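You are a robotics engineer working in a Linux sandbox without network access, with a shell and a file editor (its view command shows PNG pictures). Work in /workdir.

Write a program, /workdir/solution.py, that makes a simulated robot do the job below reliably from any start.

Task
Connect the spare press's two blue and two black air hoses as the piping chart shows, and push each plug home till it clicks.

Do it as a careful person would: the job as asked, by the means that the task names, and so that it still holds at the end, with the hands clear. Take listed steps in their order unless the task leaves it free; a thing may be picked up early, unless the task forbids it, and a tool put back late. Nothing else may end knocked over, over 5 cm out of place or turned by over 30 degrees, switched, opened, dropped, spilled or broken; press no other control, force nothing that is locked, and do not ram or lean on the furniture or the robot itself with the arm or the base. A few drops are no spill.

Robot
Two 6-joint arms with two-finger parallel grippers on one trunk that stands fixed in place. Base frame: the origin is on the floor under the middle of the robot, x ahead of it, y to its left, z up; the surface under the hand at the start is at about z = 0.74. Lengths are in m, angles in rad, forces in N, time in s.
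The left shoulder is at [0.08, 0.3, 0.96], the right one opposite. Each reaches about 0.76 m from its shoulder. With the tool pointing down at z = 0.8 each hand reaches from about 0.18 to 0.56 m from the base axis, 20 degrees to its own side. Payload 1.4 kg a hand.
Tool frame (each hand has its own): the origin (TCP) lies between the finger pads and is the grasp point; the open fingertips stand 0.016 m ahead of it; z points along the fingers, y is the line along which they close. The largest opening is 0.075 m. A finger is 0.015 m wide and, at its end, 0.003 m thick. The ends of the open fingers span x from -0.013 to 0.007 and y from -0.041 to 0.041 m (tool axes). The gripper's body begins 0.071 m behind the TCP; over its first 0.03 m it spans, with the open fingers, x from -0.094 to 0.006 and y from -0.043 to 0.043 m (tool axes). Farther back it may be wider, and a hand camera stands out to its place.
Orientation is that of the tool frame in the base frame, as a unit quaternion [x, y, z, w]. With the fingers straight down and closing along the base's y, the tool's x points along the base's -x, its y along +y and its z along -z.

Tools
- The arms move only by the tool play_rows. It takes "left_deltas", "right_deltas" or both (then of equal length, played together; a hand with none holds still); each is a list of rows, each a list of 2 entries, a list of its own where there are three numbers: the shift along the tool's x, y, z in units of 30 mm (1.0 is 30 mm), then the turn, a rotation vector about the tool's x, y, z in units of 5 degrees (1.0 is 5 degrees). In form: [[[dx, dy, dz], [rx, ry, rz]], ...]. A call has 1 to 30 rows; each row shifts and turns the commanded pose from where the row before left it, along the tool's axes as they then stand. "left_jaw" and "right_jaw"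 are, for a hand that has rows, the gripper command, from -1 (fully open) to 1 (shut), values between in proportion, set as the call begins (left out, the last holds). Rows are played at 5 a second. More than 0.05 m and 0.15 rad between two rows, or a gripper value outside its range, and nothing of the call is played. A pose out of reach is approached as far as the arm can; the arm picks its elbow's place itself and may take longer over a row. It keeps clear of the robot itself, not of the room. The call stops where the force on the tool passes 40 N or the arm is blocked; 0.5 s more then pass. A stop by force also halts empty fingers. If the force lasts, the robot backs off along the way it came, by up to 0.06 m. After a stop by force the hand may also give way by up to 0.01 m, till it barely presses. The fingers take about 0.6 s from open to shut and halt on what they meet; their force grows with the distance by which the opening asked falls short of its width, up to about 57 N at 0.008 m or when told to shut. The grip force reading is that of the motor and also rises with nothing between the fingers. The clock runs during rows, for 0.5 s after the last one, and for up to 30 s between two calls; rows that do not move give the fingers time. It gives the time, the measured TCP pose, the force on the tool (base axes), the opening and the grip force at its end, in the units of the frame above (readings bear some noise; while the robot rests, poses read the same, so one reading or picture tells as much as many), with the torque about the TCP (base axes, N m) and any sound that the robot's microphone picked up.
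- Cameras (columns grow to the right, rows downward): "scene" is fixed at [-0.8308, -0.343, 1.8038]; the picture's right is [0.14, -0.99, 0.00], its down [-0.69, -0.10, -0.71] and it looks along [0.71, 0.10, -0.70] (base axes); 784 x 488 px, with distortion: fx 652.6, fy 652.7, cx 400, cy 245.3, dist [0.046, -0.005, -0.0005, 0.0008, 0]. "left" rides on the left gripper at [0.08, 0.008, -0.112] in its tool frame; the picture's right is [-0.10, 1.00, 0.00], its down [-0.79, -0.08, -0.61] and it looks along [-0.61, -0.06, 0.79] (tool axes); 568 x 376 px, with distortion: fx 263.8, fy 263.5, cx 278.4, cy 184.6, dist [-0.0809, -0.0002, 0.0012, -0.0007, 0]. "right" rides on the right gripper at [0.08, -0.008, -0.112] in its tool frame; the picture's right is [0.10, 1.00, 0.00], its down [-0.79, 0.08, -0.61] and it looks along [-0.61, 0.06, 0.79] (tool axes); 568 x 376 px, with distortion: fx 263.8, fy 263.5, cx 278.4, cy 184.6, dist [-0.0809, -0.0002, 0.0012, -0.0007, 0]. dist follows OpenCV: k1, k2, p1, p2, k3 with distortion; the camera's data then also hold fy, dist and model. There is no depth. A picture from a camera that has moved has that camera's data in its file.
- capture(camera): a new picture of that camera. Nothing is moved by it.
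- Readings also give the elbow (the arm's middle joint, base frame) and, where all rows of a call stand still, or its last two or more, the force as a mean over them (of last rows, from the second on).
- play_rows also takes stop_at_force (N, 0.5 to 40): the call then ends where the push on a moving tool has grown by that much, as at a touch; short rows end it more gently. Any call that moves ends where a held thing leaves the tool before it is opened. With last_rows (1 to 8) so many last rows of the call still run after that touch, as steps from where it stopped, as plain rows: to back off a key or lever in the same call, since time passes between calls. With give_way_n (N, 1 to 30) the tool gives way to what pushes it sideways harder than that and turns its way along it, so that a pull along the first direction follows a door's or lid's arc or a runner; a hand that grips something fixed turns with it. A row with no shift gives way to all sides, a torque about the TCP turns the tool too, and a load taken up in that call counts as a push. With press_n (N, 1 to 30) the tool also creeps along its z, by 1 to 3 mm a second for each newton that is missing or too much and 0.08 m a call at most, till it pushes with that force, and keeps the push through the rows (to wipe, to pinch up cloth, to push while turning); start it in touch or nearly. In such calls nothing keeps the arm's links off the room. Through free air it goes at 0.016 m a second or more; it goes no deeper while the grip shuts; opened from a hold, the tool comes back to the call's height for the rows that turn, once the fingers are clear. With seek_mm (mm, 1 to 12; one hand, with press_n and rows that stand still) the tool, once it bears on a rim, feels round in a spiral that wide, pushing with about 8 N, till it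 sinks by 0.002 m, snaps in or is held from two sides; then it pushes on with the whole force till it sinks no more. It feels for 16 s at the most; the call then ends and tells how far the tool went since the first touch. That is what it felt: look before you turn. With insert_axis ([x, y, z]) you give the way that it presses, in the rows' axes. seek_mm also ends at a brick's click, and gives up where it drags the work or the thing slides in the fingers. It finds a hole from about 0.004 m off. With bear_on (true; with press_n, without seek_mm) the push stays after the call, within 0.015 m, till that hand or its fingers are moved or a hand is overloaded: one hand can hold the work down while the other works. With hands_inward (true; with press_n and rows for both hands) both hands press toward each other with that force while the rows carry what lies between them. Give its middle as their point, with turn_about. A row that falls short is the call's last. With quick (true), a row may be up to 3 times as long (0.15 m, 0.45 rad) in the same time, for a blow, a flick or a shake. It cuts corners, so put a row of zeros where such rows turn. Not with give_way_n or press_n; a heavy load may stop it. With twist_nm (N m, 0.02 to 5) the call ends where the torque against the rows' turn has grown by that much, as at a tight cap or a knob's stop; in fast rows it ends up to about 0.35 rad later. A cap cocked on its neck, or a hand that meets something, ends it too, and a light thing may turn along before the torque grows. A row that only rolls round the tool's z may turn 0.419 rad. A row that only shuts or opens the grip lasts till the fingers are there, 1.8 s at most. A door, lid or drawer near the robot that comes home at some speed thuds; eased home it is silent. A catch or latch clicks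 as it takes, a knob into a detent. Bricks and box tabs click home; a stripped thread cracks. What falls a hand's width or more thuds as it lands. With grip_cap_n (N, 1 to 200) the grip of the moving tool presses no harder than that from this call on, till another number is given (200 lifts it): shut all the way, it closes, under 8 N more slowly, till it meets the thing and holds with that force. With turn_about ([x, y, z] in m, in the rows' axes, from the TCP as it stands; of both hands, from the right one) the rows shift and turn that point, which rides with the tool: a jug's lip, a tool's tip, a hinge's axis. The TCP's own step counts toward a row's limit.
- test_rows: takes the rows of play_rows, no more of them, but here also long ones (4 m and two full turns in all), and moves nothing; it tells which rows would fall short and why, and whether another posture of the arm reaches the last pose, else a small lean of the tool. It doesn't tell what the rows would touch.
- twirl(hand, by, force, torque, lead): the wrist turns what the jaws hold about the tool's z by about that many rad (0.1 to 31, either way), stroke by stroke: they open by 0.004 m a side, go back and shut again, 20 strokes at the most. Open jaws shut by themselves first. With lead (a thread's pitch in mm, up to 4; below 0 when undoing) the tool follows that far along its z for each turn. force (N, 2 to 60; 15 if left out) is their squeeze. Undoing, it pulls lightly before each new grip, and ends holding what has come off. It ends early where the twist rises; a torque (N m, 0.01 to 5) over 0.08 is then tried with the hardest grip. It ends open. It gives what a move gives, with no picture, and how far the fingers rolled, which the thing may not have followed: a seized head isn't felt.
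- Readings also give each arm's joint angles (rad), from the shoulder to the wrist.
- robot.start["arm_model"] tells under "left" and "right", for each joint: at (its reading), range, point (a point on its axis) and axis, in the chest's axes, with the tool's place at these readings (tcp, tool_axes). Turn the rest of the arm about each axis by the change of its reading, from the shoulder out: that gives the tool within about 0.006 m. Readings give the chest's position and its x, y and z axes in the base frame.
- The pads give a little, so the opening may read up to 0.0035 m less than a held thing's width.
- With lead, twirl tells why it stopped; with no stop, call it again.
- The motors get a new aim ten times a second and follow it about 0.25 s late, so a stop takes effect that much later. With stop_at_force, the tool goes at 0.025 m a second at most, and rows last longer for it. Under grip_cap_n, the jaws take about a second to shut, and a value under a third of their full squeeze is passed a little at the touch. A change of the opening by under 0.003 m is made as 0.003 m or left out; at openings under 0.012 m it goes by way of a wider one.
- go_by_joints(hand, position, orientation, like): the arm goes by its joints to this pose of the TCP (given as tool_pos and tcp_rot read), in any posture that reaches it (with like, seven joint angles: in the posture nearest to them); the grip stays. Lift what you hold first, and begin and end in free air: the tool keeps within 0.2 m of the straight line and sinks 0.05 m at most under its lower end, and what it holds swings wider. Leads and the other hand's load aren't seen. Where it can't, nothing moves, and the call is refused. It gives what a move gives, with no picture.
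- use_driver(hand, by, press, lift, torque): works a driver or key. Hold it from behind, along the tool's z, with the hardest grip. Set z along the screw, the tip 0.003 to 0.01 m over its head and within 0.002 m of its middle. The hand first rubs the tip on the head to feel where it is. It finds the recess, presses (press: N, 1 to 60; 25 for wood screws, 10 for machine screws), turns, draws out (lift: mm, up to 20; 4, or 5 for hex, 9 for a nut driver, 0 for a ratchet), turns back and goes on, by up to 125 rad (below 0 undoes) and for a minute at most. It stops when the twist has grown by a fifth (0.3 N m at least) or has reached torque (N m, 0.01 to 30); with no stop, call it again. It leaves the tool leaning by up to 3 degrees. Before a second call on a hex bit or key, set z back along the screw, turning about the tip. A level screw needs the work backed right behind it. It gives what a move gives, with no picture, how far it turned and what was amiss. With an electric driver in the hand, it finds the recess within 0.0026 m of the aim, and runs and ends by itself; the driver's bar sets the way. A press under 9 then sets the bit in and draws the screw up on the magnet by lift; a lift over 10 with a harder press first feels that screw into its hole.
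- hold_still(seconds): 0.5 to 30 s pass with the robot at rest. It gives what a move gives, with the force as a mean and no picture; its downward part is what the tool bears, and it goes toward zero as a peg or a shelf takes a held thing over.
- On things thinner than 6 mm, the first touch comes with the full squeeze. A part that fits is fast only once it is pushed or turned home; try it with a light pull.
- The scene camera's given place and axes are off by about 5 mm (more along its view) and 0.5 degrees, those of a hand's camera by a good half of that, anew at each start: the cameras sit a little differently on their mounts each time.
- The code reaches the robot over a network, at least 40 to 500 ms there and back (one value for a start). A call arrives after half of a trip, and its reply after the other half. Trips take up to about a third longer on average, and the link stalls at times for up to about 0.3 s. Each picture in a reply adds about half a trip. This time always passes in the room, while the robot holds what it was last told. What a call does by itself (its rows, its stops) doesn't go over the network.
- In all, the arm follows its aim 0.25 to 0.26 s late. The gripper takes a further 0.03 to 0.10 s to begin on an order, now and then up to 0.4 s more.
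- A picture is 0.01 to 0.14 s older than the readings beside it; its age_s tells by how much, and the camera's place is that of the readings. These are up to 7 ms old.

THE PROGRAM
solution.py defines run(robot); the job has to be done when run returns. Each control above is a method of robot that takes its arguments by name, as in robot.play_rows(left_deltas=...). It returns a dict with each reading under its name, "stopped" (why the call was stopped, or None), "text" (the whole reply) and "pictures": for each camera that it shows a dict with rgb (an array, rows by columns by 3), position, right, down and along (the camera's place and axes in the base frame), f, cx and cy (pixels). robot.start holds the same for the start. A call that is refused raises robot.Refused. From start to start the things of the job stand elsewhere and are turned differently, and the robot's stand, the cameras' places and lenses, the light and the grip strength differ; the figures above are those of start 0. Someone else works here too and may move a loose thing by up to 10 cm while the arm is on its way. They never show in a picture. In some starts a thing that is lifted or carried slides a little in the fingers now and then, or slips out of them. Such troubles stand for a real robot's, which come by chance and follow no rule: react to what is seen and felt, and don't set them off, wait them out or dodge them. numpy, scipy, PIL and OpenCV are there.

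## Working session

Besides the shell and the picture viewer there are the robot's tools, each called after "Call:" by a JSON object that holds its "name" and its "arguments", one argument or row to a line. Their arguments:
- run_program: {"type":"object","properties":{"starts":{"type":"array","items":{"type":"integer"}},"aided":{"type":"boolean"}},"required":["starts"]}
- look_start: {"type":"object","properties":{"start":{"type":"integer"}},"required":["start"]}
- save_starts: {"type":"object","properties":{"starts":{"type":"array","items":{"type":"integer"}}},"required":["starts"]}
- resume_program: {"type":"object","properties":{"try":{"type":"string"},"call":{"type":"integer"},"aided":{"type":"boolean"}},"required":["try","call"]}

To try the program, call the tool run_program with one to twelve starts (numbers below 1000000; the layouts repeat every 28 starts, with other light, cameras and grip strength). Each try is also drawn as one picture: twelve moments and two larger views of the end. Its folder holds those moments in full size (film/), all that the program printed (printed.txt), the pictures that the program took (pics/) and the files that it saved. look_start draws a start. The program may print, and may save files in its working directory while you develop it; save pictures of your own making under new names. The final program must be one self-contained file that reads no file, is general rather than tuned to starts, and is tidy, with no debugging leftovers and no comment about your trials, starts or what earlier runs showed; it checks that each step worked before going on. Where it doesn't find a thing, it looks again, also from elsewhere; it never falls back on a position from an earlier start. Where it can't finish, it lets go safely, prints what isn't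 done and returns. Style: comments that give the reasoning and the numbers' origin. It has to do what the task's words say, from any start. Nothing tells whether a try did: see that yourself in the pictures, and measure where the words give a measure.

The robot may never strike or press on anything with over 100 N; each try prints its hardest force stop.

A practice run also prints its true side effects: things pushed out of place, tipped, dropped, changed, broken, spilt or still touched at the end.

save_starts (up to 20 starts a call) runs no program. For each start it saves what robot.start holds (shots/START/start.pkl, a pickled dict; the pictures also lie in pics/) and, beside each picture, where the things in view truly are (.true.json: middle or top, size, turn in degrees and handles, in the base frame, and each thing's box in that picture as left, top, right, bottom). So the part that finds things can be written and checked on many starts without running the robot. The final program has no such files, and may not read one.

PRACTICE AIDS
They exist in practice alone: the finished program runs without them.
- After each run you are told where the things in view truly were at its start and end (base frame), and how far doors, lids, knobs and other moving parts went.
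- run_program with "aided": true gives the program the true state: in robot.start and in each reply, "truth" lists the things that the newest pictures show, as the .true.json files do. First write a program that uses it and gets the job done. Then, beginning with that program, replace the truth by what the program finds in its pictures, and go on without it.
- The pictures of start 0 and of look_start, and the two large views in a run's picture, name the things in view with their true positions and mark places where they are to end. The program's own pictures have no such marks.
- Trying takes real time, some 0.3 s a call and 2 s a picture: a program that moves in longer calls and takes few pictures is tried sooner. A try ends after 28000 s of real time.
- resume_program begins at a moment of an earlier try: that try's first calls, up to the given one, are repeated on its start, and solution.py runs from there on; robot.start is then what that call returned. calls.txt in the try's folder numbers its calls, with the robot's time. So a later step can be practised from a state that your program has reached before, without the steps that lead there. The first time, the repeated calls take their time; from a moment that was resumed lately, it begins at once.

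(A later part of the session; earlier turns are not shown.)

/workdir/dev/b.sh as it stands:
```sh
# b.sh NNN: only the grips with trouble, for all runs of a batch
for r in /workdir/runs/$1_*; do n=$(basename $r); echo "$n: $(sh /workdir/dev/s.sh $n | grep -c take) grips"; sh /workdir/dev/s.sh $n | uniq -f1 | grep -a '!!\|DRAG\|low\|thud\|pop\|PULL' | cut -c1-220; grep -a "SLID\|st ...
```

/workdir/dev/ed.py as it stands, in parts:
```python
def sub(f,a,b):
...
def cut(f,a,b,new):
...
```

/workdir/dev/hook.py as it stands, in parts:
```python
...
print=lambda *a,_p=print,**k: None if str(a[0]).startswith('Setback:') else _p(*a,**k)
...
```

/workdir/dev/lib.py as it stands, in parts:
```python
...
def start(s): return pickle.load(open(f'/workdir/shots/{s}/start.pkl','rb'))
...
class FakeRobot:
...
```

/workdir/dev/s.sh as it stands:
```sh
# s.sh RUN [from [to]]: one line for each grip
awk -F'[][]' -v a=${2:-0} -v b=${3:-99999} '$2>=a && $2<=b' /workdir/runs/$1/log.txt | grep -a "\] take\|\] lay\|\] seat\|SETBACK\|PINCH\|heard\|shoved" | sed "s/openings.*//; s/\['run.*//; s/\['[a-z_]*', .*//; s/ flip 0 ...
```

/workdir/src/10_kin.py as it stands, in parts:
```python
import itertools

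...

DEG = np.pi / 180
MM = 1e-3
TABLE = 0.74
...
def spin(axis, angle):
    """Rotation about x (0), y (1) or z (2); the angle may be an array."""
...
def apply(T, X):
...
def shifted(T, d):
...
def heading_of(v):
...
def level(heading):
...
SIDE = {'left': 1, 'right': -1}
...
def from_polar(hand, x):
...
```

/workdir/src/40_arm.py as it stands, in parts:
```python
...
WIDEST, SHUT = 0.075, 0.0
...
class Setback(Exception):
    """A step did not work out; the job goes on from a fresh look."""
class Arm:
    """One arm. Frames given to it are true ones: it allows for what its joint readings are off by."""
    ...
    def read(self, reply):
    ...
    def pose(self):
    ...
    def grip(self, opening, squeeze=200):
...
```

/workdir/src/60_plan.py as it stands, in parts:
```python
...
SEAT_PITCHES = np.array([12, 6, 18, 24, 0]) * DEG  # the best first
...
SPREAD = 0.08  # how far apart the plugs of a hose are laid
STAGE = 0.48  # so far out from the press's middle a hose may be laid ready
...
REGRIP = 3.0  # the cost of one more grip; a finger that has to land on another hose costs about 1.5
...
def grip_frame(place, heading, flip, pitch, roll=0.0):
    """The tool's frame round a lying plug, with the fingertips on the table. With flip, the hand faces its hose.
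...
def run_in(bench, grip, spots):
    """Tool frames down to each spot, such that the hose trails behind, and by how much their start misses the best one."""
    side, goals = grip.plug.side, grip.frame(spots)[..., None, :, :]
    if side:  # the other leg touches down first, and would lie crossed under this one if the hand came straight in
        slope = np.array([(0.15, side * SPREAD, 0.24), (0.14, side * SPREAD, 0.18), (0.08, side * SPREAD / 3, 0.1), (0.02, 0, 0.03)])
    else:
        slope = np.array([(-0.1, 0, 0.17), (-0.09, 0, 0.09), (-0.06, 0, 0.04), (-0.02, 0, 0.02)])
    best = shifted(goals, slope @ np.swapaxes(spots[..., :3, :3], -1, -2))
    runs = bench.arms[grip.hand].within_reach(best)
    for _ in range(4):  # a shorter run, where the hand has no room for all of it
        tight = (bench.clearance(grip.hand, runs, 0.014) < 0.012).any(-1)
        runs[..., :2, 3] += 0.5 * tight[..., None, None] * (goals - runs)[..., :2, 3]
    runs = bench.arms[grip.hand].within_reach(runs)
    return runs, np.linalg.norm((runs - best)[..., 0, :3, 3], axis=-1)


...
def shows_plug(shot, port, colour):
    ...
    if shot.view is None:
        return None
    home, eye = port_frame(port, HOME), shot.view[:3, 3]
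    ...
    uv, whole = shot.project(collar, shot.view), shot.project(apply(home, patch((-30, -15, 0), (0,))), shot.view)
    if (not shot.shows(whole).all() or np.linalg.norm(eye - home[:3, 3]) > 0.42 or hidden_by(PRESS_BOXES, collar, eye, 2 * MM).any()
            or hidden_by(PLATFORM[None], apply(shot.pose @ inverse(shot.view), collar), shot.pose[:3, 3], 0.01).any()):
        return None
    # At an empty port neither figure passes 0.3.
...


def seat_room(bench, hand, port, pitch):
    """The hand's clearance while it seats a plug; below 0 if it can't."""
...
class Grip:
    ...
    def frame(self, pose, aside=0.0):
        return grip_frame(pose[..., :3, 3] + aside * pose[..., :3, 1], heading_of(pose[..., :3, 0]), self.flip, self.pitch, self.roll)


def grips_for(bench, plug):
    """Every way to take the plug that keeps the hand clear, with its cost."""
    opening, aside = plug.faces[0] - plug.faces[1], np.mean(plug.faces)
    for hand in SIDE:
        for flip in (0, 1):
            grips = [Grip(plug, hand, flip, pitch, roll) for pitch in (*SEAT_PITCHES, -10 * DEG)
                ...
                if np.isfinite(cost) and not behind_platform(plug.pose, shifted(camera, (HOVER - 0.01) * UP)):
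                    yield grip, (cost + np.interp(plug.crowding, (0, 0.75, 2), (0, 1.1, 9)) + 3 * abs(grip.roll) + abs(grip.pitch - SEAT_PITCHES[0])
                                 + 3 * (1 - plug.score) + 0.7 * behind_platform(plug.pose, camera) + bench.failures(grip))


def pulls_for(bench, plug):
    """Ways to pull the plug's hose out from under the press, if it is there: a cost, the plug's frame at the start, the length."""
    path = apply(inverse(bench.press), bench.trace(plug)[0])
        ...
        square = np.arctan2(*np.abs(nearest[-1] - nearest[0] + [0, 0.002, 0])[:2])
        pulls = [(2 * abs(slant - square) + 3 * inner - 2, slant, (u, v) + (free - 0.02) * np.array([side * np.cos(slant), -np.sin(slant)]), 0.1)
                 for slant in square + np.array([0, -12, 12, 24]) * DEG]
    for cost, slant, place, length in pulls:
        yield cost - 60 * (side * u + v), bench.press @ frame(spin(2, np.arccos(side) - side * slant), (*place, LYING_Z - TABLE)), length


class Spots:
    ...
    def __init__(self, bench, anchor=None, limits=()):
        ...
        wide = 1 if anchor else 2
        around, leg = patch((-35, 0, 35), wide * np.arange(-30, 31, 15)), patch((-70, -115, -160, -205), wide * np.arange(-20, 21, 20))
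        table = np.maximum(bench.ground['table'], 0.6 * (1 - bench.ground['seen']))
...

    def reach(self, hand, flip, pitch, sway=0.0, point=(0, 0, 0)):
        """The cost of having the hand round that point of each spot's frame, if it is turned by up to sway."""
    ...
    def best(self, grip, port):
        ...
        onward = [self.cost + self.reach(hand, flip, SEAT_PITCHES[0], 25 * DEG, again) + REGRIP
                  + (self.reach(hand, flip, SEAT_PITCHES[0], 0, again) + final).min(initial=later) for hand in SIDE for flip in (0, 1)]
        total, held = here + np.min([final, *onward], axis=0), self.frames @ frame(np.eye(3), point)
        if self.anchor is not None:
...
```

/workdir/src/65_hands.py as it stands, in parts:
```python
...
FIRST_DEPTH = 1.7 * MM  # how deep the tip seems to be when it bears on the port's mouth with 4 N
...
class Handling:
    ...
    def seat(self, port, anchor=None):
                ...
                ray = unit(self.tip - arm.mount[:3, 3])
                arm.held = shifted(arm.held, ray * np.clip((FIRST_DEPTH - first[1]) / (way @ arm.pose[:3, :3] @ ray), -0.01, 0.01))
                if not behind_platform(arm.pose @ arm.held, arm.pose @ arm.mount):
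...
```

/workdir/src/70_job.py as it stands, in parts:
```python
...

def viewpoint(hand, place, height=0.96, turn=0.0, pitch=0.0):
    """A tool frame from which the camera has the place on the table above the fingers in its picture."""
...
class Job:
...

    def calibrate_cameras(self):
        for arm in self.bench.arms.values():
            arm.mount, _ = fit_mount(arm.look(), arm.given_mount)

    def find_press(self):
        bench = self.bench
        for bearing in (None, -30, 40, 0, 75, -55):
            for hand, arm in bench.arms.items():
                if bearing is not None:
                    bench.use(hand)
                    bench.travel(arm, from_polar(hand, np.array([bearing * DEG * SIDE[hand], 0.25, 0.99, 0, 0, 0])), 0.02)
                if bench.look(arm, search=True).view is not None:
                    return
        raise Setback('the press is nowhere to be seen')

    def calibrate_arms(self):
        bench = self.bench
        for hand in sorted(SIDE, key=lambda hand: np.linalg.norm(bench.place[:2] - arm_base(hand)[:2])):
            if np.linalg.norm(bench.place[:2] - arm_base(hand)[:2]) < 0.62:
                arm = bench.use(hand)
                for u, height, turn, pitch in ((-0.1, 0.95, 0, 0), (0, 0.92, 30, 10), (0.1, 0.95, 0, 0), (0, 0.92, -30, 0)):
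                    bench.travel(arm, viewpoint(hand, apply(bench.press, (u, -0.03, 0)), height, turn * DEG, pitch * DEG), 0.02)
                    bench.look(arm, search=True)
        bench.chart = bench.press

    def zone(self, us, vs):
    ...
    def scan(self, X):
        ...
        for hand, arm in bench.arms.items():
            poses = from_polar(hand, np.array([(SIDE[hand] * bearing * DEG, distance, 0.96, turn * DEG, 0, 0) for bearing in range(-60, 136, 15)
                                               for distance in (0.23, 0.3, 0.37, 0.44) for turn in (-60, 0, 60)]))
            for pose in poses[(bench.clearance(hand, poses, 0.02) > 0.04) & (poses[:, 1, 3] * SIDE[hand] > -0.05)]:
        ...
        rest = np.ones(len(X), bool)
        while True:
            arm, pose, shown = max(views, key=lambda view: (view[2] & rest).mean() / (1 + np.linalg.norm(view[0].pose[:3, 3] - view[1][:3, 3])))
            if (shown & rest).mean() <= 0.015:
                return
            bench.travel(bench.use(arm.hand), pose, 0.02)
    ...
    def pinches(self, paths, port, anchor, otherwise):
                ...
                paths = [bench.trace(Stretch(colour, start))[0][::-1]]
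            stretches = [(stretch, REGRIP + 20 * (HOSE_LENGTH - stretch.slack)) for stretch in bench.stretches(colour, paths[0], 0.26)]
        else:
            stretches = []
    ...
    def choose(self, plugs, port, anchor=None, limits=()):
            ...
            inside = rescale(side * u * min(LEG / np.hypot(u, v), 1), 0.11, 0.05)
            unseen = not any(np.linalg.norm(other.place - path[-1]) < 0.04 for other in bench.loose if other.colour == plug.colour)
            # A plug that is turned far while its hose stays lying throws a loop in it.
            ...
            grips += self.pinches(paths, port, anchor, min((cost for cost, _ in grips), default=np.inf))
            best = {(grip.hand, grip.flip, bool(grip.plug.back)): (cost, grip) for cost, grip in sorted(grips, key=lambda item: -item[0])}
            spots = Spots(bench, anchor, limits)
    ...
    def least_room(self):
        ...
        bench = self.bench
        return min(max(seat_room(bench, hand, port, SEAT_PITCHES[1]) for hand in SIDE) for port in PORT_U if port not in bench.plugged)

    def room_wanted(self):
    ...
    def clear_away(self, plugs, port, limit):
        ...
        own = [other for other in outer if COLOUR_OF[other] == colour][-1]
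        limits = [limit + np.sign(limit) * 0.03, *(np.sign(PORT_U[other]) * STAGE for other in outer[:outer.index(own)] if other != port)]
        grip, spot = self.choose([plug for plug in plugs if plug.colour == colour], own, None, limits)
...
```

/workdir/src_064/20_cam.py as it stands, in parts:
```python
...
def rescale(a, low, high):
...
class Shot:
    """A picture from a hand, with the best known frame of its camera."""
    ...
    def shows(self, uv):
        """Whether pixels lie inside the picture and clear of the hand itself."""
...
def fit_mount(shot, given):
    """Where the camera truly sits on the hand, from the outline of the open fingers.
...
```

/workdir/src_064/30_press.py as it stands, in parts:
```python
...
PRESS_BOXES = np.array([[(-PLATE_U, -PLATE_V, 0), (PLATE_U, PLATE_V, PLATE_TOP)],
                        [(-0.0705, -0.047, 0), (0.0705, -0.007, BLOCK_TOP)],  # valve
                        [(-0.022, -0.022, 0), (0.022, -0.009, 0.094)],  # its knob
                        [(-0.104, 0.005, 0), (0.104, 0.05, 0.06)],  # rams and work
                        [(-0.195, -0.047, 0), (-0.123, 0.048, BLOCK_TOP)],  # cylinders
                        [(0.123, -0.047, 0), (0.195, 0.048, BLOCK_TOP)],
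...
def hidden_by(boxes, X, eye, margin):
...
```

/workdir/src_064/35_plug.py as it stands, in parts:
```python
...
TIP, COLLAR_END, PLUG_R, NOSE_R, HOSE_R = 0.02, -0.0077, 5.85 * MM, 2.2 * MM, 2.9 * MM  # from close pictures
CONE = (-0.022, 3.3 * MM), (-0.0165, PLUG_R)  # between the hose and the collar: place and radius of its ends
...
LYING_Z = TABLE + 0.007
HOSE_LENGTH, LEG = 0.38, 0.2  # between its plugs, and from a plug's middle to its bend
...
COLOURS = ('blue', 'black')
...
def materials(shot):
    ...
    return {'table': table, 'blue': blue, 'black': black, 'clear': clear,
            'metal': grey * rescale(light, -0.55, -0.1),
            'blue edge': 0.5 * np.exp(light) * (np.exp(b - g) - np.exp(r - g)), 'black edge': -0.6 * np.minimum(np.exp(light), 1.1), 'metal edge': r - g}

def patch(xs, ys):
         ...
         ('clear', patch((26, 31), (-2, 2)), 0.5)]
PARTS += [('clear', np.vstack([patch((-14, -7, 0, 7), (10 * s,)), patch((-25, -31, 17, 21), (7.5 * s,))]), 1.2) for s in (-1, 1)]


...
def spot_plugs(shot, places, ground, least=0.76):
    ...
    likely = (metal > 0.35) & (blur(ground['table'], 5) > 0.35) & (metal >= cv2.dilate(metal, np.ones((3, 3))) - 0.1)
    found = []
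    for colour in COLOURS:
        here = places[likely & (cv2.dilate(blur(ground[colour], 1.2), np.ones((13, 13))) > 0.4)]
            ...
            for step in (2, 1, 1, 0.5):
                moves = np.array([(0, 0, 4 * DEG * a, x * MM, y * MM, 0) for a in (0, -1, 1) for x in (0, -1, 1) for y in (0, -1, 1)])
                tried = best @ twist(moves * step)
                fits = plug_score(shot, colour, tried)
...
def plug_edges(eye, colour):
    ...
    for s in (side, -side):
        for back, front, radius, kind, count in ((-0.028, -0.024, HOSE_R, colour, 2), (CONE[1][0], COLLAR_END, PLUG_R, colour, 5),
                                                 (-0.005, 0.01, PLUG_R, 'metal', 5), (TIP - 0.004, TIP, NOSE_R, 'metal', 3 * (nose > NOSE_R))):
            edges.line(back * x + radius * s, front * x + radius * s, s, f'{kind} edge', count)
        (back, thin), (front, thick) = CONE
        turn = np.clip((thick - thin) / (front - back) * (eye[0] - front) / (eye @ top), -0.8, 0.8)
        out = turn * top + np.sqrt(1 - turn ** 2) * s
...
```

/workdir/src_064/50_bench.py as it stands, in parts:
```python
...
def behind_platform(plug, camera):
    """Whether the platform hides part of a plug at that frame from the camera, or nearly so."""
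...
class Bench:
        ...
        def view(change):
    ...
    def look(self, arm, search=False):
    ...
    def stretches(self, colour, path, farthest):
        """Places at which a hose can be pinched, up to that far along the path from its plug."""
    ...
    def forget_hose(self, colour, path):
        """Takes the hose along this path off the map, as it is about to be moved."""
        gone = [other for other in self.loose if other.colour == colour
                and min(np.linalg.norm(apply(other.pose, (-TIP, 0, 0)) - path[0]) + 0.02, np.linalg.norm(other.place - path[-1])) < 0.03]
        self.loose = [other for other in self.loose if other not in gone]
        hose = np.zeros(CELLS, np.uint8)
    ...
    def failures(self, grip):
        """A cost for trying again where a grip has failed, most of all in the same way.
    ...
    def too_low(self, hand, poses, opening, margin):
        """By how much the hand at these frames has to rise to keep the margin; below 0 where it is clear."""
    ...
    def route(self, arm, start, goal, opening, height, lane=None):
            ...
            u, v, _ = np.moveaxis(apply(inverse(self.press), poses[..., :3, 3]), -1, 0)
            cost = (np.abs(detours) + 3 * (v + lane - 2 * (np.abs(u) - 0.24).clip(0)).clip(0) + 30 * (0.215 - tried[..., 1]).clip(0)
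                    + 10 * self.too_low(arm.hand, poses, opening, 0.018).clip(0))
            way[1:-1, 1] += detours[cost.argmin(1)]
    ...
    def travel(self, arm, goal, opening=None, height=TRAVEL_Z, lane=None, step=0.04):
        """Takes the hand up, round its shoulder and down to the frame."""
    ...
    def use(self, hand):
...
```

```bash
cd /workdir && cp -r src src_065 && cat src/*.py > /tmp/s.py && awk 'length>130{n++} END{print n}' /tmp/s.py; awk 'length>130{print FILENAME":"FNR": "length}' src/*.py | tr '\n' ' '; python3 - <<'E'
import ast,re
s=open('/tmp/s.py').read()
t=ast.parse(s)
names=set()
for n in ast.walk(t):
    if isinstance(n,(ast.FunctionDef,ast.ClassDef)): names.add(n.name)
    if isinstance(n,ast.Name) and isinstance(n.ctx,ast.Store): names.add(n.id)
    if isinstance(n,ast.Attribute) and isinstance(n.ctx,ast.Store): names.add(n.attr)
    if isinstance(n,ast.arg): names.add(n.arg)
print([n for n in names if len(re.findall(r'\b'+n+r'\b',s))<2])
# unused locals per function
for f in ast.walk(t):
    if isinstance(f,ast.FunctionDef):
        st={n.id for n in ast.walk(f) if isinstance(n,ast.Name) and isinstance(n.ctx,ast.Store)}|{a.arg for a in f.args.args}
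        ld={n.id for n in ast.walk(f) if isinstance(n,ast.Name) and isinstance(n.ctx,ast.Load)}
        u=st-ld-{'_','self'}
        if u: print(f.name,u)
E
cat dev/ed.py; cat > /tmp/m.py <<'E'
exec(open('/workdir/dev/lib.py').read())
import os
r=[]
for s in sorted(os.listdir('/workdir/shots'))[:20]:
    rb=FakeRobot(int(s))
    for h in SIDE:
        a=Arm(rb,h);sh=Shot(rb.start['pictures'][h],a.pose@a.mount,a.opening)
        r.append(fit_mount(sh,a.given_mount)[1])
print(np.sort(r).round(2))
E
python3 /tmp/m.py
```

```text
22
src/35_plug.py:41: 153 src/35_plug.py:85: 134 src/35_plug.py:118: 143 src/50_bench.py:231: 137 src/50_bench.py:297: 132 src/60_plan.py:44: 133 src/60_plan.py:74: 132 src/60_plan.py:126: 134 src/60_plan.py:141: 148 src/60_plan.py:146: 131 src/60_plan.py:166: 145 src/60_plan.py:169: 137 src/60_plan.py:185: 135 src/60_plan.py:232: 135 src/65_hands.py:392: 131 src/70_job.py:62: 144 src/70_job.py:73: 144 src/70_job.py:93: 135 src/70_job.py:114: 131 src/70_job.py:124: 138 src/70_job.py:188: 135 src/70_job.py:291: 138 []
def sub(f,a,b):
    f='/workdir/src/'+f if '/' not in f else f
    s=open(f).read();assert s.count(a)==1,(f,a,s.count(a));open(f,'w').write(s.replace(a,b))
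def cut(f,a,b,new):
    f='/workdir/src/'+f if '/' not in f else f
    s=open(f).read();i=s.index(a);j=s.index(b,i) if b else len(s);open(f,'w').write(s[:i]+new+s[j:])
[0.86 0.89 0.91 0.91 0.92 0.92 0.93 0.93 0.93 0.93 0.94 0.94 0.94 0.94 0.97 0.97 0.97 0.97 0.97 0.98 0.98 0.98 0.98 0.98 0.98 0.98 0.98 0.99 0.99 0.99 0.99 0.99 0.99 0.99 0.99 0.99 1.   1.   1.
 1.  ]
```

```bash
cd /workdir && cat > /tmp/e.py <<'E'
exec(open('/workdir/dev/ed.py').read())
cut('10_kin.py','import itertools','DEG = np','''"""Connects the spare press's four air hoses as the piping chart shows.

The arms are soft and their readings are off by degrees, so all fine work goes by the hand cameras: the press's
edges tell where it stands and what the joints are off by, and a plug's outline tells how it sits in the fingers.
Hose by hose, a plug is taken from the table (and first laid ready, if the hand could not seat it from there),
lined up with its port, and pushed till it is heard to snap in. Where the hand would not fit between the press
and the robot's platform, the press is slid back a little, and it ends within 5 cm of its place.
"""
import itertools

import cv2
import numpy as np
from scipy import ndimage
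from scipy.spatial.transform import Rotation

''')
sub('35_plug.py',"""            'metal': grey * rescale(light, -0.55, -0.1),
            'blue edge': 0.5 * np.exp(light) * (np.exp(b - g) - np.exp(r - g)), 'black edge': -0.6 * np.minimum(np.exp(light), 1.1), 'metal edge': r - g}""",
"""            'metal': grey * rescale(light, -0.55, -0.1), 'metal edge': r - g,
            'blue edge': 0.5 * np.exp(light) * (np.exp(b - g) - np.exp(r - g)),
            'black edge': -0.6 * np.minimum(np.exp(light), 1.1)}""")
sub('35_plug.py',"""PARTS += [('clear', np.vstack([patch((-14, -7, 0, 7), (10 * s,)), patch((-25, -31, 17, 21), (7.5 * s,))]), 1.2) for s in (-1, 1)]""",
"""PARTS += [('clear', np.vstack([patch((-14, -7, 0, 7), (10 * s,)), patch((-25, -31, 17, 21), (7.5 * s,))]), 1.2)
          for s in (-1, 1)]""")
sub('35_plug.py',"""    found = []
    for colour in COLOURS:""","""    moves = np.array([(0, 0, 4 * DEG * a, x * MM, y * MM, 0) for a, x, y in itertools.product((0, -1, 1), repeat=3)])
    found = []
    for colour in COLOURS:""")
sub('35_plug.py',"""                moves = np.array([(0, 0, 4 * DEG * a, x * MM, y * MM, 0) for a in (0, -1, 1) for x in (0, -1, 1) for y in (0, -1, 1)])
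""","")
sub('35_plug.py',"""        for back, front, radius, kind, count in ((-0.028, -0.024, HOSE_R, colour, 2), (CONE[1][0], COLLAR_END, PLUG_R, colour, 5),
                                                 (-0.005, 0.01, PLUG_R, 'metal', 5), (TIP - 0.004, TIP, NOSE_R, 'metal', 3 * (nose > NOSE_R))):
""","""        for back, front, radius, kind, count in ((-0.028, -0.024, HOSE_R, colour, 2),
                                                 (CONE[1][0], COLLAR_END, PLUG_R, colour, 5),
                                                 (-0.005, 0.01, PLUG_R, 'metal', 5),
                                                 (TIP - 0.004, TIP, NOSE_R, 'metal', 3 * (nose > NOSE_R))):
""")
sub('50_bench.py',"""        gone = [other for other in self.loose if other.colour == colour
                and min(np.linalg.norm(apply(other.pose, (-TIP, 0, 0)) - path[0]) + 0.02, np.linalg.norm(other.place - path[-1])) < 0.03]
""","""        # The path begins at the tail of one plug, and ends about at the other.
        gone = [other for other in self.loose if other.colour == colour
                and (np.linalg.norm(apply(other.pose, (-TIP, 0, 0)) - path[0]) < 0.01
                     or np.linalg.norm(other.place - path[-1]) < 0.03)]
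""")
sub('50_bench.py',"""            cost = (np.abs(detours) + 3 * (v + lane - 2 * (np.abs(u) - 0.24).clip(0)).clip(0) + 30 * (0.215 - tried[..., 1]).clip(0)
                    + 10 * self.too_low(arm.hand, poses, opening, 0.018).clip(0))""",
"""            cost = (np.abs(detours) + 3 * (v + lane - 2 * (np.abs(u) - 0.24).clip(0)).clip(0)
                    + 30 * (0.215 - tried[..., 1]).clip(0) + 10 * self.too_low(arm.hand, poses, opening, 0.018).clip(0))""")
sub('60_plan.py',"""        slope = np.array([(0.15, side * SPREAD, 0.24), (0.14, side * SPREAD, 0.18), (0.08, side * SPREAD / 3, 0.1), (0.02, 0, 0.03)])""",
"""        wide = side * SPREAD
        slope = np.array([(0.15, wide, 0.24), (0.14, wide, 0.18), (0.08, wide / 3, 0.1), (0.02, 0, 0.03)])""")
sub('60_plan.py',"""    if (not shot.shows(whole).all() or np.linalg.norm(eye - home[:3, 3]) > 0.42 or hidden_by(PRESS_BOXES, collar, eye, 2 * MM).any()
""","""    if (not shot.shows(whole).all() or np.linalg.norm(eye - home[:3, 3]) > 0.42
            or hidden_by(PRESS_BOXES, collar, eye, 2 * MM).any()
""")
sub('60_plan.py',"""        return grip_frame(pose[..., :3, 3] + aside * pose[..., :3, 1], heading_of(pose[..., :3, 0]), self.flip, self.pitch, self.roll)""",
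"""        place = pose[..., :3, 3] + aside * pose[..., :3, 1]
        return grip_frame(place, heading_of(pose[..., :3, 0]), self.flip, self.pitch, self.roll)""")
sub('60_plan.py',"""                    yield grip, (cost + np.interp(plug.crowding, (0, 0.75, 2), (0, 1.1, 9)) + 3 * abs(grip.roll) + abs(grip.pitch - SEAT_PITCHES[0])
                                 + 3 * (1 - plug.score) + 0.7 * behind_platform(plug.pose, camera) + bench.failures(grip))""",
"""                    yield grip, (cost + doubt + 3 * abs(grip.roll) + abs(grip.pitch - SEAT_PITCHES[0])
                                 + 0.7 * behind_platform(plug.pose, camera) + bench.failures(grip))""")
sub('60_plan.py',"""    opening, aside = plug.faces[0] - plug.faces[1], np.mean(plug.faces)
    for hand in SIDE:""","""    opening, aside = plug.faces[0] - plug.faces[1], np.mean(plug.faces)
    doubt = np.interp(plug.crowding, (0, 0.75, 2), (0, 1.1, 9)) + 3 * (1 - plug.score)
    for hand in SIDE:""")
sub('60_plan.py','''"""Ways to pull the plug's hose out from under the press, if it is there: a cost, the plug's frame at the start, the length."""''',
 '''"""Ways to pull the plug's hose out from under the press, if it is there: cost, the plug's first frame, and length."""''')
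sub('60_plan.py',"""        pulls = [(2 * abs(slant - square) + 3 * inner - 2, slant, (u, v) + (free - 0.02) * np.array([side * np.cos(slant), -np.sin(slant)]), 0.1)
                 for slant in square + np.array([0, -12, 12, 24]) * DEG]
    for cost, slant, place, length in pulls:
        yield cost - 60 * (side * u + v), bench.press @ frame(spin(2, np.arccos(side) - side * slant), (*place, LYING_Z - TABLE)), length""",
"""        pulls = [(2 * abs(slant - square) + 3 * inner - 2, slant, (u, v) + (free - 0.02) * level(slant)[:2] * [side, -1], 0.1)
                 for slant in square + np.array([0, -12, 12, 24]) * DEG]
    for cost, slant, place, length in pulls:
        start = bench.press @ frame(spin(2, np.arccos(side) - side * slant), (*place, LYING_Z - TABLE))
        yield cost - 60 * (side * u + v), start, length""")
sub('60_plan.py',"""        around, leg = patch((-35, 0, 35), wide * np.arange(-30, 31, 15)), patch((-70, -115, -160, -205), wide * np.arange(-20, 21, 20))""",
"""        around = patch((-35, 0, 35), wide * np.arange(-30, 31, 15))
        leg = patch((-70, -115, -160, -205), wide * np.arange(-20, 21, 20))""")
sub('60_plan.py',"""                  + (self.reach(hand, flip, SEAT_PITCHES[0], 0, again) + final).min(initial=later) for hand in SIDE for flip in (0, 1)]""",
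"""                  + (self.reach(hand, flip, SEAT_PITCHES[0], 0, again) + final).min(initial=later)
                  for hand in SIDE for flip in (0, 1)]""")
sub('65_hands.py',"""                arm.held = shifted(arm.held, ray * np.clip((FIRST_DEPTH - first[1]) / (way @ arm.pose[:3, :3] @ ray), -0.01, 0.01))""",
"""                farther = (FIRST_DEPTH - first[1]) / (way @ arm.pose[:3, :3] @ ray)
                arm.held = shifted(arm.held, ray * np.clip(farther, -0.01, 0.01))""")
sub('70_job.py',"""            poses = from_polar(hand, np.array([(SIDE[hand] * bearing * DEG, distance, 0.96, turn * DEG, 0, 0) for bearing in range(-60, 136, 15)
                                               for distance in (0.23, 0.3, 0.37, 0.44) for turn in (-60, 0, 60)]))""",
"""            stations = itertools.product(range(-60, 136, 15), (0.23, 0.3, 0.37, 0.44), (-60, 0, 60))
            poses = from_polar(hand, np.array([(SIDE[hand] * bearing * DEG, distance, 0.96, turn * DEG, 0, 0)
                                               for bearing, distance, turn in stations]))""")
sub('70_job.py',"""        while True:
            arm, pose, shown = max(views, key=lambda view: (view[2] & rest).mean() / (1 + np.linalg.norm(view[0].pose[:3, 3] - view[1][:3, 3])))
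""","""        while True:
            gains = [(shown & rest).mean() / (1 + np.linalg.norm((arm.pose - pose)[:3, 3])) for arm, pose, shown in views]
            arm, pose, shown = views[np.argmax(gains)]
""")
sub('70_job.py',"""            stretches = [(stretch, REGRIP + 20 * (HOSE_LENGTH - stretch.slack)) for stretch in bench.stretches(colour, paths[0], 0.26)]""",
"""            stretches = [(stretch, REGRIP + 20 * (HOSE_LENGTH - stretch.slack))
                         for stretch in bench.stretches(colour, paths[0], 0.26)]""")
sub('70_job.py',"""            unseen = not any(np.linalg.norm(other.place - path[-1]) < 0.04 for other in bench.loose if other.colour == plug.colour)""",
"""            unseen = all(np.linalg.norm(other.place - path[-1]) >= 0.04 for other in bench.loose if other.colour == plug.colour)""")
sub('70_job.py',"""            best = {(grip.hand, grip.flip, bool(grip.plug.back)): (cost, grip) for cost, grip in sorted(grips, key=lambda item: -item[0])}""",
"""            grips.sort(key=lambda item: -item[0])  # so that the cheapest of each kind is kept
            best = {(grip.hand, grip.flip, bool(grip.plug.back)): (cost, grip) for cost, grip in grips}""")
sub('70_job.py',"""        return min(max(seat_room(bench, hand, port, SEAT_PITCHES[1]) for hand in SIDE) for port in PORT_U if port not in bench.plugged)""",
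"""        return min(max(seat_room(bench, hand, port, SEAT_PITCHES[1]) for hand in SIDE)
                   for port in PORT_U if port not in bench.plugged)""")
sub('70_job.py',"""        limits = [limit + np.sign(limit) * 0.03, *(np.sign(PORT_U[other]) * STAGE for other in outer[:outer.index(own)] if other != port)]""",
"""        limits = [np.sign(PORT_U[other]) * STAGE for other in outer[:outer.index(own)] if other != port]
        limits.append(limit + np.sign(limit) * 0.03)""")
cut('70_job.py','    def calibrate_cameras','    def calibrate_arms','''    def calibrate_cameras(self):
        """Fits each camera's place on its hand. Nine tenths of the open fingers' outline show as a rule."""
        bench = self.bench
        for hand, arm in bench.arms.items():
            for bearing in (None, 40, -30):
                if bearing is not None:
                    bench.travel(bench.use(hand), lookout(hand, bearing), WIDEST)
                mount, found = fit_mount(arm.look(), arm.given_mount)
                if found > 0.6 and arm.opening > 0.9 * WIDEST:
                    arm.mount = mount
                    break
            else:
                raise Setback(f'the {hand} fingers do not show clearly')

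    def find_press(self):
        bench = self.bench
        for bearing in (None, -30, 40, 0, 75, -55):
            for hand, arm in bench.arms.items():
                if bearing is not None:
                    bench.travel(bench.use(hand), lookout(hand, bearing), 0.02)
                if bench.look(arm, search=True).view is not None:
                    return
        raise Setback('the press is nowhere to be seen')

''')
sub('70_job.py','''def viewpoint(''','''def lookout(hand, degrees):
    """A tool frame high above the table, that far outward round the shoulder."""
    return from_polar(hand, np.array([degrees * DEG * SIDE[hand], 0.25, 0.99, 0, 0, 0]))


def viewpoint(''')
sub('70_job.py','''    def calibrate_arms(self):
''','''    def calibrate_arms(self):
        """Looks at the press from several postures, which tells the joints' offsets from its place."""
''')
E
python3 /tmp/e.py && sh dev/build.sh && awk 'length>130{print FILENAME":"FNR": "length}' src/*.py; python3 dev/d5.py 064_start158:232
```

```text
064_start158:232
  take (335,-246,-144) right 0
  pull (274,-248,-161) 0.1
```

Call:
{"name": "run_program", "arguments": {
  "starts": [186,188,192,172,170,174,175,176],
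  "aided": true
}}

```text
start 186: the program ran to its end; ended at 1831 s after 980 calls; force stops 0; side effects: none; picture: runs/073_start186/film.png
truly, at the start (base frame, m): blue air hose middle [-0.04, -0.552, 0.747]; blue hose plug middle [-0.152, -0.525, 0.747], turned -118.0 degrees; blue hose plug middle [-0.132, -0.489, 0.747], turned -127.0 degrees; blue air hose middle [0.116, -0.523, 0.744]; blue hose plug middle [0.001, -0.525, 0.747], turned -86.0 degrees; blue hose plug middle [0.008, -0.486, 0.747], turned -89.0 degrees; black air hose middle [0.493, -0.057, 0.746]; black hose plug middle [0.588, -0.12, 0.747], turned 43.0 degrees; black hose plug middle [0.559, -0.148, 0.747], turned 35.0 degrees; black air hose middle [0.418, -0.065, 0.744]; black hose plug middle [0.495, -0.149, 0.747], turned 28.0 degrees; black hose plug middle [0.46, -0.17, 0.747], turned 22.0 degrees; spare press middle [0.279, -0.438, 0.789], turned -137.0 degrees; piping chart middle [0.486, -0.559, 0.873], turned -130.0 degrees
truly, at the end (base frame, m): blue air hose middle [0.131, -0.447, 0.776]; blue hose plug middle [0.139, -0.575, 0.786], turned 48.0 degrees; blue hose plug middle [0.254, -0.418, 0.786], turned 56.0 degrees; blue air hose middle [0.224, -0.28, 0.773]; blue hose plug middle [0.35, -0.286, 0.786], turned -123.0 degrees; blue hose plug middle [0.275, -0.39, 0.786], turned -127.0 degrees; black air hose middle [0.105, -0.448, 0.781]; black hose plug middle [0.162, -0.544, 0.786], turned 52.0 degrees; black hose plug middle [0.214, -0.473, 0.786], turned 54.0 degrees; black air hose middle [0.205, -0.329, 0.772]; black hose plug middle [0.235, -0.444, 0.785], turned 46.0 degrees; black hose plug middle [0.326, -0.319, 0.785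], turned 57.0 degrees; spare press middle [0.301, -0.473, 0.787], turned -126.0 degrees; piping chart middle [0.486, -0.559, 0.873], turned -130.0 degrees
All eight plugs have clicked home.
cpu 106 moves 7 shift [11.  9. 41.]

start 188: the program ran to its end; ended at 3107 s after 1668 calls; force stops 0; side effects: none; picture: runs/073_start188/film.png
truly, at the start (base frame, m): blue air hose middle [-0.049, -0.499, 0.744]; blue hose plug middle [-0.148, -0.442, 0.747], turned -133.0 degrees; blue hose plug middle [-0.122, -0.412, 0.747], turned -141.0 degrees; blue air hose middle [0.088, -0.589, 0.745]; blue hose plug middle [-0.024, -0.569, 0.747], turned -119.0 degrees; blue hose plug middle [-0.011, -0.532, 0.747], turned 11.0 degrees; black air hose middle [0.375, -0.022, 0.744]; black hose plug middle [0.488, -0.028, 0.747], turned 74.0 degrees; black hose plug middle [0.479, -0.068, 0.747], turned 66.0 degrees; black air hose middle [0.357, -0.106, 0.744]; black hose plug middle [0.468, -0.128, 0.747], turned 66.0 degrees; black hose plug middle [0.453, -0.166, 0.747], turned 58.0 degrees; spare press middle [0.272, -0.431, 0.789], turned -123.0 degrees; piping chart middle [0.445, -0.609, 0.873], turned -138.0 degrees
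truly, at the end (base frame, m): blue air hose middle [0.126, -0.442, 0.775]; blue hose plug middle [0.249, -0.405, 0.786], turned -120.0 degrees; blue hose plug middle [0.147, -0.571, 0.786], turned -149.0 degrees; blue air hose middle [0.214, -0.319, 0.781]; blue hose plug middle [0.239, -0.406, 0.753], turned 130.0 degrees; blue hose plug middle [0.267, -0.375, 0.786], turned -101.0 degrees; black air hose middle [0.101, -0.449, 0.779]; black hose plug middle [0.167, -0.537, 0.786], turned 54.0 degrees; black hose plug middle [0.213, -0.463, 0.786], turned 60.0 degrees; black air hose middle [0.194, -0.32, 0.77]; black hose plug middle [0.232, -0.432, 0.785], turned 52.0 degrees; black hose plug middle [0.313, -0.301, 0.785], turned 61.0 degrees; spare press middle [0.3, -0.456, 0.787], turned -122.0 degrees; piping chart middle [0.458, -0.616, 0.873], turned -135.0 degrees
Not done: blue plug in port LEFT A
cpu 177 moves 15 shift [ 0.  6. 38.]

start 192: the program ran to its end; ended at 2385 s after 1351 calls; force stops 0; side effects: none; picture: runs/073_start192/film.png
truly, at the start (base frame, m): blue air hose middle [0.358, -0.359, 0.744]; blue hose plug middle [0.246, -0.372, 0.747], turned -97.0 degrees; blue hose plug middle [0.249, -0.33, 0.747], turned -105.0 degrees; blue air hose middle [0.42, -0.225, 0.744]; blue hose plug middle [0.325, -0.287, 0.747], turned -72.0 degrees; blue hose plug middle [0.309, -0.251, 0.747], turned -78.0 degrees; black air hose middle [0.388, 0.409, 0.744]; black hose plug middle [0.5, 0.43, 0.747], turned 87.0 degrees; black hose plug middle [0.5, 0.389, 0.747], turned 80.0 degrees; black air hose middle [0.358, 0.3, 0.744]; black hose plug middle [0.466, 0.334, 0.747], turned 94.0 degrees; black hose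 plug middle [0.471, 0.292, 0.747], turned 86.0 degrees; spare press middle [0.506, 0.03, 0.789], turned -79.0 degrees
truly, at the end (base frame, m): blue air hose middle [0.37, -0.07, 0.775]; blue hose plug middle [0.464, -0.153, 0.785], turned 89.0 degrees; blue hose plug middle [0.441, 0.04, 0.786], turned 101.0 degrees; blue air hose middle [0.362, 0.092, 0.768]; blue hose plug middle [0.421, 0.202, 0.786], turned -82.0 degrees; blue hose plug middle [0.437, 0.075, 0.786], turned 96.0 degrees; black air hose middle [0.353, -0.088, 0.78]; black hose plug middle [0.46, -0.115, 0.786], turned 95.0 degrees; black hose plug middle [0.449, -0.027, 0.786], turned 99.0 degrees; black air hose middle [0.345, 0.07, 0.774]; black hose plug middle [0.445, 0.008, 0.785], turned 90.0 degrees; black hose plug middle [0.426, 0.162, 0.785], turned 100.0 degrees
All eight plugs have clicked home.
cpu 137 moves 10 shift [-3. -4.  7.]

start 172: the program ran to its end; ended at 1505 s after 914 calls; force stops 1, the hardest at 40 N; side effects: none; picture: runs/073_start172/film.png
truly, at the start (base frame, m): blue air hose middle [0.313, -0.256, 0.746]; blue hose plug middle [0.205, -0.295, 0.747], turned -73.0 degrees; blue hose plug middle [0.2, -0.256, 0.747], turned -66.0 degrees; blue air hose middle [0.518, -0.182, 0.749]; blue hose plug middle [0.589, -0.102, 0.747], turned -35.0 degrees; blue hose plug middle [0.613, -0.13, 0.748], turned -53.0 degrees; black air hose middle [0.388, 0.409, 0.744]; black hose plug middle [0.5, 0.43, 0.747], turned 87.0 degrees; black hose plug middle [0.5, 0.388, 0.747], turned 79.0 degrees; black air hose middle [0.368, 0.28, 0.744]; black hose plug middle [0.466, 0.337, 0.747], turned 107.0 degrees; black hose plug middle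 [0.479, 0.298, 0.747], turned 99.0 degrees; spare press middle [0.506, 0.043, 0.787], turned -98.0 degrees
truly, at the end (base frame, m): blue air hose middle [0.34, -0.013, 0.772]; blue hose plug middle [0.412, -0.124, 0.786], turned 65.0 degrees; blue hose plug middle [0.439, 0.069, 0.786], turned 88.0 degrees; blue air hose middle [0.359, 0.186, 0.768]; blue hose plug middle [0.462, 0.231, 0.786], turned -97.0 degrees; blue hose plug middle [0.444, 0.104, 0.786], turned -102.0 degrees; black air hose middle [0.324, -0.025, 0.769]; black hose plug middle [0.43, 0.002, 0.786], turned -96.0 degrees; black hose plug middle [0.418, -0.085, 0.786], turned -99.0 degrees; black air hose middle [0.355, 0.125, 0.768]; black hose plug middle [0.435, 0.037, 0.785], turned 75.0 degrees; black hose plug middle [0.456, 0.191, 0.785], turned 85.0 degrees
All eight plugs have clicked home.
cpu 105 moves 7 shift [-0. -0.  1.]

start 170: the program ran to its end; ended at 2150 s after 1082 calls; force stops 0; side effects: none; picture: runs/073_start170/film.png
truly, at the start (base frame, m): blue air hose middle [0.35, -0.299, 0.748]; blue hose plug middle [0.239, -0.319, 0.747], turned -90.0 degrees; blue hose plug middle [0.24, -0.276, 0.747], turned -92.0 degrees; blue air hose middle [0.419, -0.265, 0.746]; blue hose plug middle [0.34, -0.195, 0.747], turned -136.0 degrees; blue hose plug middle [0.314, -0.23, 0.747], turned -114.0 degrees; black air hose middle [0.276, 0.312, 0.744]; black hose plug middle [0.388, 0.296, 0.747], turned 69.0 degrees; black hose plug middle [0.375, 0.258, 0.747], turned 61.0 degrees; black air hose middle [0.393, 0.362, 0.744]; black hose plug middle [0.506, 0.377, 0.747], turned 85.0 degrees; black hose plug middle [0.503, 0.337,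 0.747], turned 77.0 degrees; spare press middle [0.517, -0.001, 0.787], turned -87.0 degrees
truly, at the end (base frame, m): blue air hose middle [0.368, -0.089, 0.772]; blue hose plug middle [0.448, 0.012, 0.786], turned -83.0 degrees; blue hose plug middle [0.456, -0.182, 0.785], turned -98.0 degrees; blue air hose middle [0.355, 0.092, 0.779]; blue hose plug middle [0.446, 0.048, 0.786], turned 90.0 degrees; blue hose plug middle [0.441, 0.176, 0.786], turned 95.0 degrees; black air hose middle [0.35, -0.105, 0.773]; black hose plug middle [0.451, -0.055, 0.786], turned -86.0 degrees; black hose plug middle [0.455, -0.143, 0.786], turned -89.0 degrees; black air hose middle [0.354, 0.053, 0.77]; black hose plug middle [0.449, -0.019, 0.785], turned 85.0 degrees; black hose plug middle [0.442, 0.135, 0.785], turned 95.0 degrees
All eight plugs have clicked home.
cpu 140 moves 12 shift [-0.  0. -0.]

start 174: the program ran to its end; ended at 2015 s after 1271 calls; force stops 0; side effects: none; picture: runs/073_start174/film.png
truly, at the start (base frame, m): blue air hose middle [0.333, -0.343, 0.744]; blue hose plug middle [0.22, -0.352, 0.747], turned -99.0 degrees; blue hose plug middle [0.224, -0.311, 0.747], turned -106.0 degrees; blue air hose middle [0.445, -0.302, 0.744]; blue hose plug middle [0.338, -0.264, 0.747], turned -123.0 degrees; blue hose plug middle [0.359, -0.228, 0.747], turned -131.0 degrees; black air hose middle [0.388, 0.409, 0.744]; black hose plug middle [0.5, 0.43, 0.747], turned 87.0 degrees; black hose plug middle [0.5, 0.389, 0.747], turned 80.0 degrees; black air hose middle [0.356, 0.318, 0.744]; black hose plug middle [0.469, 0.329, 0.747], turned 82.0 degrees; black hose plug middle [0.466, 0.287, 0.747], turned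 74.0 degrees; spare press middle [0.495, 0.034, 0.787], turned -96.0 degrees
truly, at the end (base frame, m): blue air hose middle [0.333, -0.03, 0.779]; blue hose plug middle [0.406, -0.136, 0.786], turned 77.0 degrees; blue hose plug middle [0.427, 0.057, 0.786], turned 88.0 degrees; blue air hose middle [0.347, 0.15, 0.773]; blue hose plug middle [0.446, 0.219, 0.786], turned 89.0 degrees; blue hose plug middle [0.432, 0.093, 0.786], turned 80.0 degrees; black air hose middle [0.314, -0.042, 0.777]; black hose plug middle [0.41, -0.097, 0.786], turned 81.0 degrees; black hose plug middle [0.42, -0.009, 0.786], turned 84.0 degrees; black air hose middle [0.342, 0.111, 0.772]; black hose plug middle [0.424, 0.026, 0.785], turned 76.0 degrees; black hose plug middle [0.441, 0.18, 0.785], turned 86.0 degrees
All eight plugs have clicked home.
cpu 144 moves 16 shift [ 1. -1.  0.]

start 175: the program ran to its end; ended at 1441 s after 877 calls; force stops 0; side effects: none; picture: runs/073_start175/film.png
truly, at the start (base frame, m): blue air hose middle [0.337, -0.285, 0.744]; blue hose plug middle [0.229, -0.32, 0.747], turned -87.0 degrees; blue hose plug middle [0.224, -0.279, 0.747], turned -93.0 degrees; blue air hose middle [0.415, -0.319, 0.748]; blue hose plug middle [0.31, -0.363, 0.747], turned -80.0 degrees; blue hose plug middle [0.304, -0.327, 0.747], turned -81.0 degrees; black air hose middle [0.268, 0.375, 0.746]; black hose plug middle [0.369, 0.427, 0.747], turned 104.0 degrees; black hose plug middle [0.38, 0.388, 0.747], turned 96.0 degrees; black air hose middle [0.295, 0.311, 0.744]; black hose plug middle [0.405, 0.338, 0.747], turned 90.0 degrees; black hose plug middle [0.407, 0.297, 0.747], turned 83.0 degrees; spare press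 middle [0.49, 0.014, 0.787], turned -77.0 degrees
truly, at the end (base frame, m): blue air hose middle [0.358, -0.098, 0.776]; blue hose plug middle [0.461, -0.176, 0.786], turned 96.0 degrees; blue hose plug middle [0.418, 0.014, 0.786], turned 106.0 degrees; blue air hose middle [0.303, 0.089, 0.775]; blue hose plug middle [0.41, 0.048, 0.786], turned 99.0 degrees; blue hose plug middle [0.381, 0.173, 0.786], turned 104.0 degrees; black air hose middle [0.344, -0.112, 0.771]; black hose plug middle [0.433, -0.052, 0.786], turned -75.0 degrees; black hose plug middle [0.452, -0.138, 0.786], turned -79.0 degrees; black air hose middle [0.318, 0.037, 0.772]; black hose plug middle [0.424, -0.017, 0.785], turned 94.0 degrees; black hose plug middle [0.39, 0.134, 0.785], turned 106.0 degrees
All eight plugs have clicked home.
cpu 84 moves 5 shift [ 1. -1. -1.]

start 176: the program ran to its end; ended at 1774 s after 1158 calls; force stops 0; side effects: none; picture: runs/073_start176/film.png
truly, at the start (base frame, m): blue air hose middle [0.319, -0.382, 0.744]; blue hose plug middle [0.207, -0.37, 0.747], turned -110.0 degrees; blue hose plug middle [0.219, -0.33, 0.747], turned -118.0 degrees; blue air hose middle [0.44, -0.367, 0.744]; blue hose plug middle [0.341, -0.312, 0.747], turned -132.0 degrees; blue hose plug middle [0.367, -0.28, 0.747], turned -140.0 degrees; black air hose middle [0.271, 0.371, 0.746]; black hose plug middle [0.251, 0.492, 0.747], turned 171.0 degrees; black hose plug middle [0.354, 0.461, 0.747], turned 138.0 degrees; black air hose middle [0.372, 0.323, 0.749]; black hose plug middle [0.482, 0.356, 0.747], turned 105.0 degrees; black hose plug middle [0.484, 0.315, 0.747], turned 105.0 degrees; spare press middle [0.53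, 0.024, 0.787], turned -94.0 degrees
truly, at the end (base frame, m): blue air hose middle [0.37, -0.045, 0.778]; blue hose plug middle [0.447, -0.15, 0.786], turned 80.0 degrees; blue hose plug middle [0.461, 0.045, 0.786], turned 89.0 degrees; blue air hose middle [0.373, 0.148, 0.776]; blue hose plug middle [0.464, 0.08, 0.786], turned 85.0 degrees; blue hose plug middle [0.473, 0.207, 0.785], turned 86.0 degrees; black air hose middle [0.356, -0.069, 0.775]; black hose plug middle [0.456, -0.023, 0.786], turned -93.0 degrees; black hose plug middle [0.45, -0.111, 0.786], turned -96.0 degrees; black air hose middle [0.371, 0.097, 0.771]; black hose plug middle [0.459, 0.013, 0.786], turned 79.0 degrees; black hose plug middle [0.47, 0.167, 0.785], turned 87.0 degrees
All eight plugs have clicked home.
cpu 133 moves 13 shift [-0.  0.  0.]
```

```bash
cd /workdir && sh dev/b.sh 073 | cut -c1-230; python3 dev/seatstat.py 073
```

```text
073_start170: 20 grips
[269] take blue (34,-147,-167) left p-10 c0.50 | PINCH 0.17 | !! the fingers hold no hose, or more than one 
[310] take blue (71,-102,55) left p12 roll -10 c0.16 | PINCH 0.17 | !! the hose is not where it was 
[283]    > ['stopped in row 1 (left hand): the held thing left the tool; the commanded pos
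073_start172: 15 grips
[444] take black (-475,-266,33) left p12 c0.15 | PINCH 0.17 | lay (171,-171,-45)  | !! the arm fell short  | lay (-440,-159,29) low
[500] take black (-389,-172,-59) left p12 c0.01 | PINCH 0.17 | lay (228,-188,-45)  | !! stopped in row 20 (left hand): the force on the tool passed its limit at 40 N (the readings are from after the stop); the commanded 
[522]    > ['stopped in row 20 (left hand): the force on the tool passed its limit at 40 N
[522] SETBACK stopped in row 20 (left hand): the force on the tool passed its limit at 40 
073_start174: 24 grips
073_start175: 13 grips
[133]   SLID [ 0.   0.   0.  -1.6 -0.1 -1.8]
073_start176: 21 grips
[462] take blue (348,-255,-89) right p12 c0.00 | seat 2 | snap | !! a pose is out of reach  | !! a pose is out of reach 
073_start186: 16 grips
[38] take blue (263,-126,-145) right p18 c0.86 | lay (280,40,-89) PULL 0.22
[762] take blue (-353,-168,-173) right flip 1 p12 c0.52 | PINCH 0.17 | !! the hose is not where it was 
073_start188: 29 grips
[34] take blue (281,-171,-163) right p24 roll 10 c0.89 | lay (280,17,-90) PULL 0.22
[272] take black (-265,-135,46) right p12 c0.01 | seat 3 | !! does not go into port 3  | lay (-280,-120,45) low
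[1273] take blue (-206,-132,37) right p6 c0.64 | thud | !! the fingers hold no plug, or more than one 
[1353] take blue (-208,-100,40) right p12 c0.07 | pop | seat 1 | snap | !! a plug was heard to pop out 
[1471] !! no plug can be taken ['<module>', 'run', 'work', 'step', 'end_hose', 'bring'] 
[1511] take blue (-86,-144,2) right p-10 roll -10 c0.68 | PINCH 0.084 | !! the hose is not where it was 
[1557] take blue (-86,-133,1) right p-10 c0.56 | PINCH 0.068 | !! the hose is not where it was 
[1601] !! no plug can be taken ['<module>', 'run', 'work', 'step', 'end_hose', 'bring'] 
073_start192: 22 grips
[44] take blue (272,-234,-169) right flip 1 p-10 c0.08 | lay (280,-76,-89) PULL 0.22
[912] !! no plug can be taken ['<module>', 'run', 'work', 'step', 'begin_hose', 'bring'] 
[1150] take blue (-338,-172,16) left p6 c0.15 | seat 1 | !! does not go into port 1  | lay (-320,-120,45) low
blind 4 ok 3 feds [(1, 4)] with short 0
seen 62 ok 61 feds [(1, 51), (2, 8), (3, 3)] with short 0
073_start175 7 3 128 fed 3 short 0  ok
073_start175 7 1 797 fed 3 short 0  ok
073_start188 20 3 289 fed 1 short 0 blind the plug does not go into port 3 ['wo
073_start192 24 2 524 fed 3 short 0  ok
073_start192 24 1 1169 fed 2 short 0  the plug does not go into port 1 ['wo
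```

```bash
cd /workdir && sh dev/s.sh 073_start188 | uniq -f1 | cut -c1-220
```

```text
[34] take blue (281,-171,-163) right p24 roll 10 c0.89 | lay (280,17,-90) PULL 0.22
[132] shoved LEFT A 0.03 F 17.8452
[160] shoved RIGHT A 0.03 F 19.6163
[184] shoved RIGHT A 0.0185 F 19.4961
[192] take black (-328,-16,2) right p12 c0.06 | seat LEFT B | snap
[272] take black (-265,-135,46) right p12 c0.01 | seat 3 | !! does not go into port 3  | lay (-280,-120,45) low
[365] take black (-276,-122,46) right p12 c0.02 | seat 3 | snap
[417] take blue (289,-58,-30) right p12 c0.03 | PINCH 0.17 | lay (-354,-134,14) 
[462] take blue (249,-225,-161) right p12 c0.27 | PINCH 0.17 | lay (279,-329,0) 
[501] take blue (279,-315,-21) right p12 c0.16 | PINCH 0.164 | lay (243,-122,-29) 
[544] take blue (254,-124,-39) right p12 c0.02 | PINCH 0.164 | lay (399,-323,0) 
[585] take blue (352,-169,0) right p12 c0.01 | seat RIGHT A | snap
[642] take blue (333,-150,-51) right p6 c0.20 | seat 2 | snap
[725] take black (-363,-210,-15) right p12 c0.08 | PINCH 0.17 | lay (399,-249,0) 
[778] take black (411,-253,-8) right p12 c0.01 | PINCH 0.17 | lay (309,-167,-29) 
[823] take black (314,4,-17) right p12 c0.15 | seat RIGHT B | snap
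[886] take black (276,-105,-43) right p6 c0.41 | seat 4 | snap
[941] take blue (-355,-138,28) right p12 c0.00 | PINCH 0.17 | lay (-434,-214,14) 
[986] take blue (-448,-216,24) right p12 c0.44 | PINCH 0.17 | lay (-309,-127,29) 
[1020] take blue (-310,-130,40) right p12 c0.00 | PINCH 0.17 | lay (-440,-209,0) 
[1063] take blue (-437,-213,15) right p12 c0.06 | PINCH 0.17 | lay (-309,-127,29) 
[1099] take blue (-310,-129,42) right p12 c0.01 | PINCH 0.17 | lay (-440,-210,0) 
[1140] take blue (-436,-218,18) right p12 c0.11 | PINCH 0.17 | lay (-309,-127,29) 
[1177] take blue (-303,-129,33) right p12 c0.02 | PINCH 0.17 | lay (-440,-210,0) 
[1218] take blue (-340,-74,-30) right p12 c0.05 | seat LEFT A | snap
[1273] take blue (-206,-132,37) right p6 c0.64 | thud | !! the fingers hold no plug, or more than one 
[1353] take blue (-208,-100,40) right p12 c0.07 | pop | seat 1 | snap | !! a plug was heard to pop out 
[1471] !! no plug can be taken ['<module>', 'run', 'work', 'step', 'end_hose', 'bring'] 
[1511] take blue (-86,-144,2) right p-10 roll -10 c0.68 | PINCH 0.084 | !! the hose is not where it was 
[1557] take blue (-86,-133,1) right p-10 c0.56 | PINCH 0.068 | !! the hose is not where it was 
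[1601] !! no plug can be taken ['<module>', 'run', 'work', 'step', 'end_hose', 'bring'] 
[1668] shoved None -0.0192 F 21.2383
```

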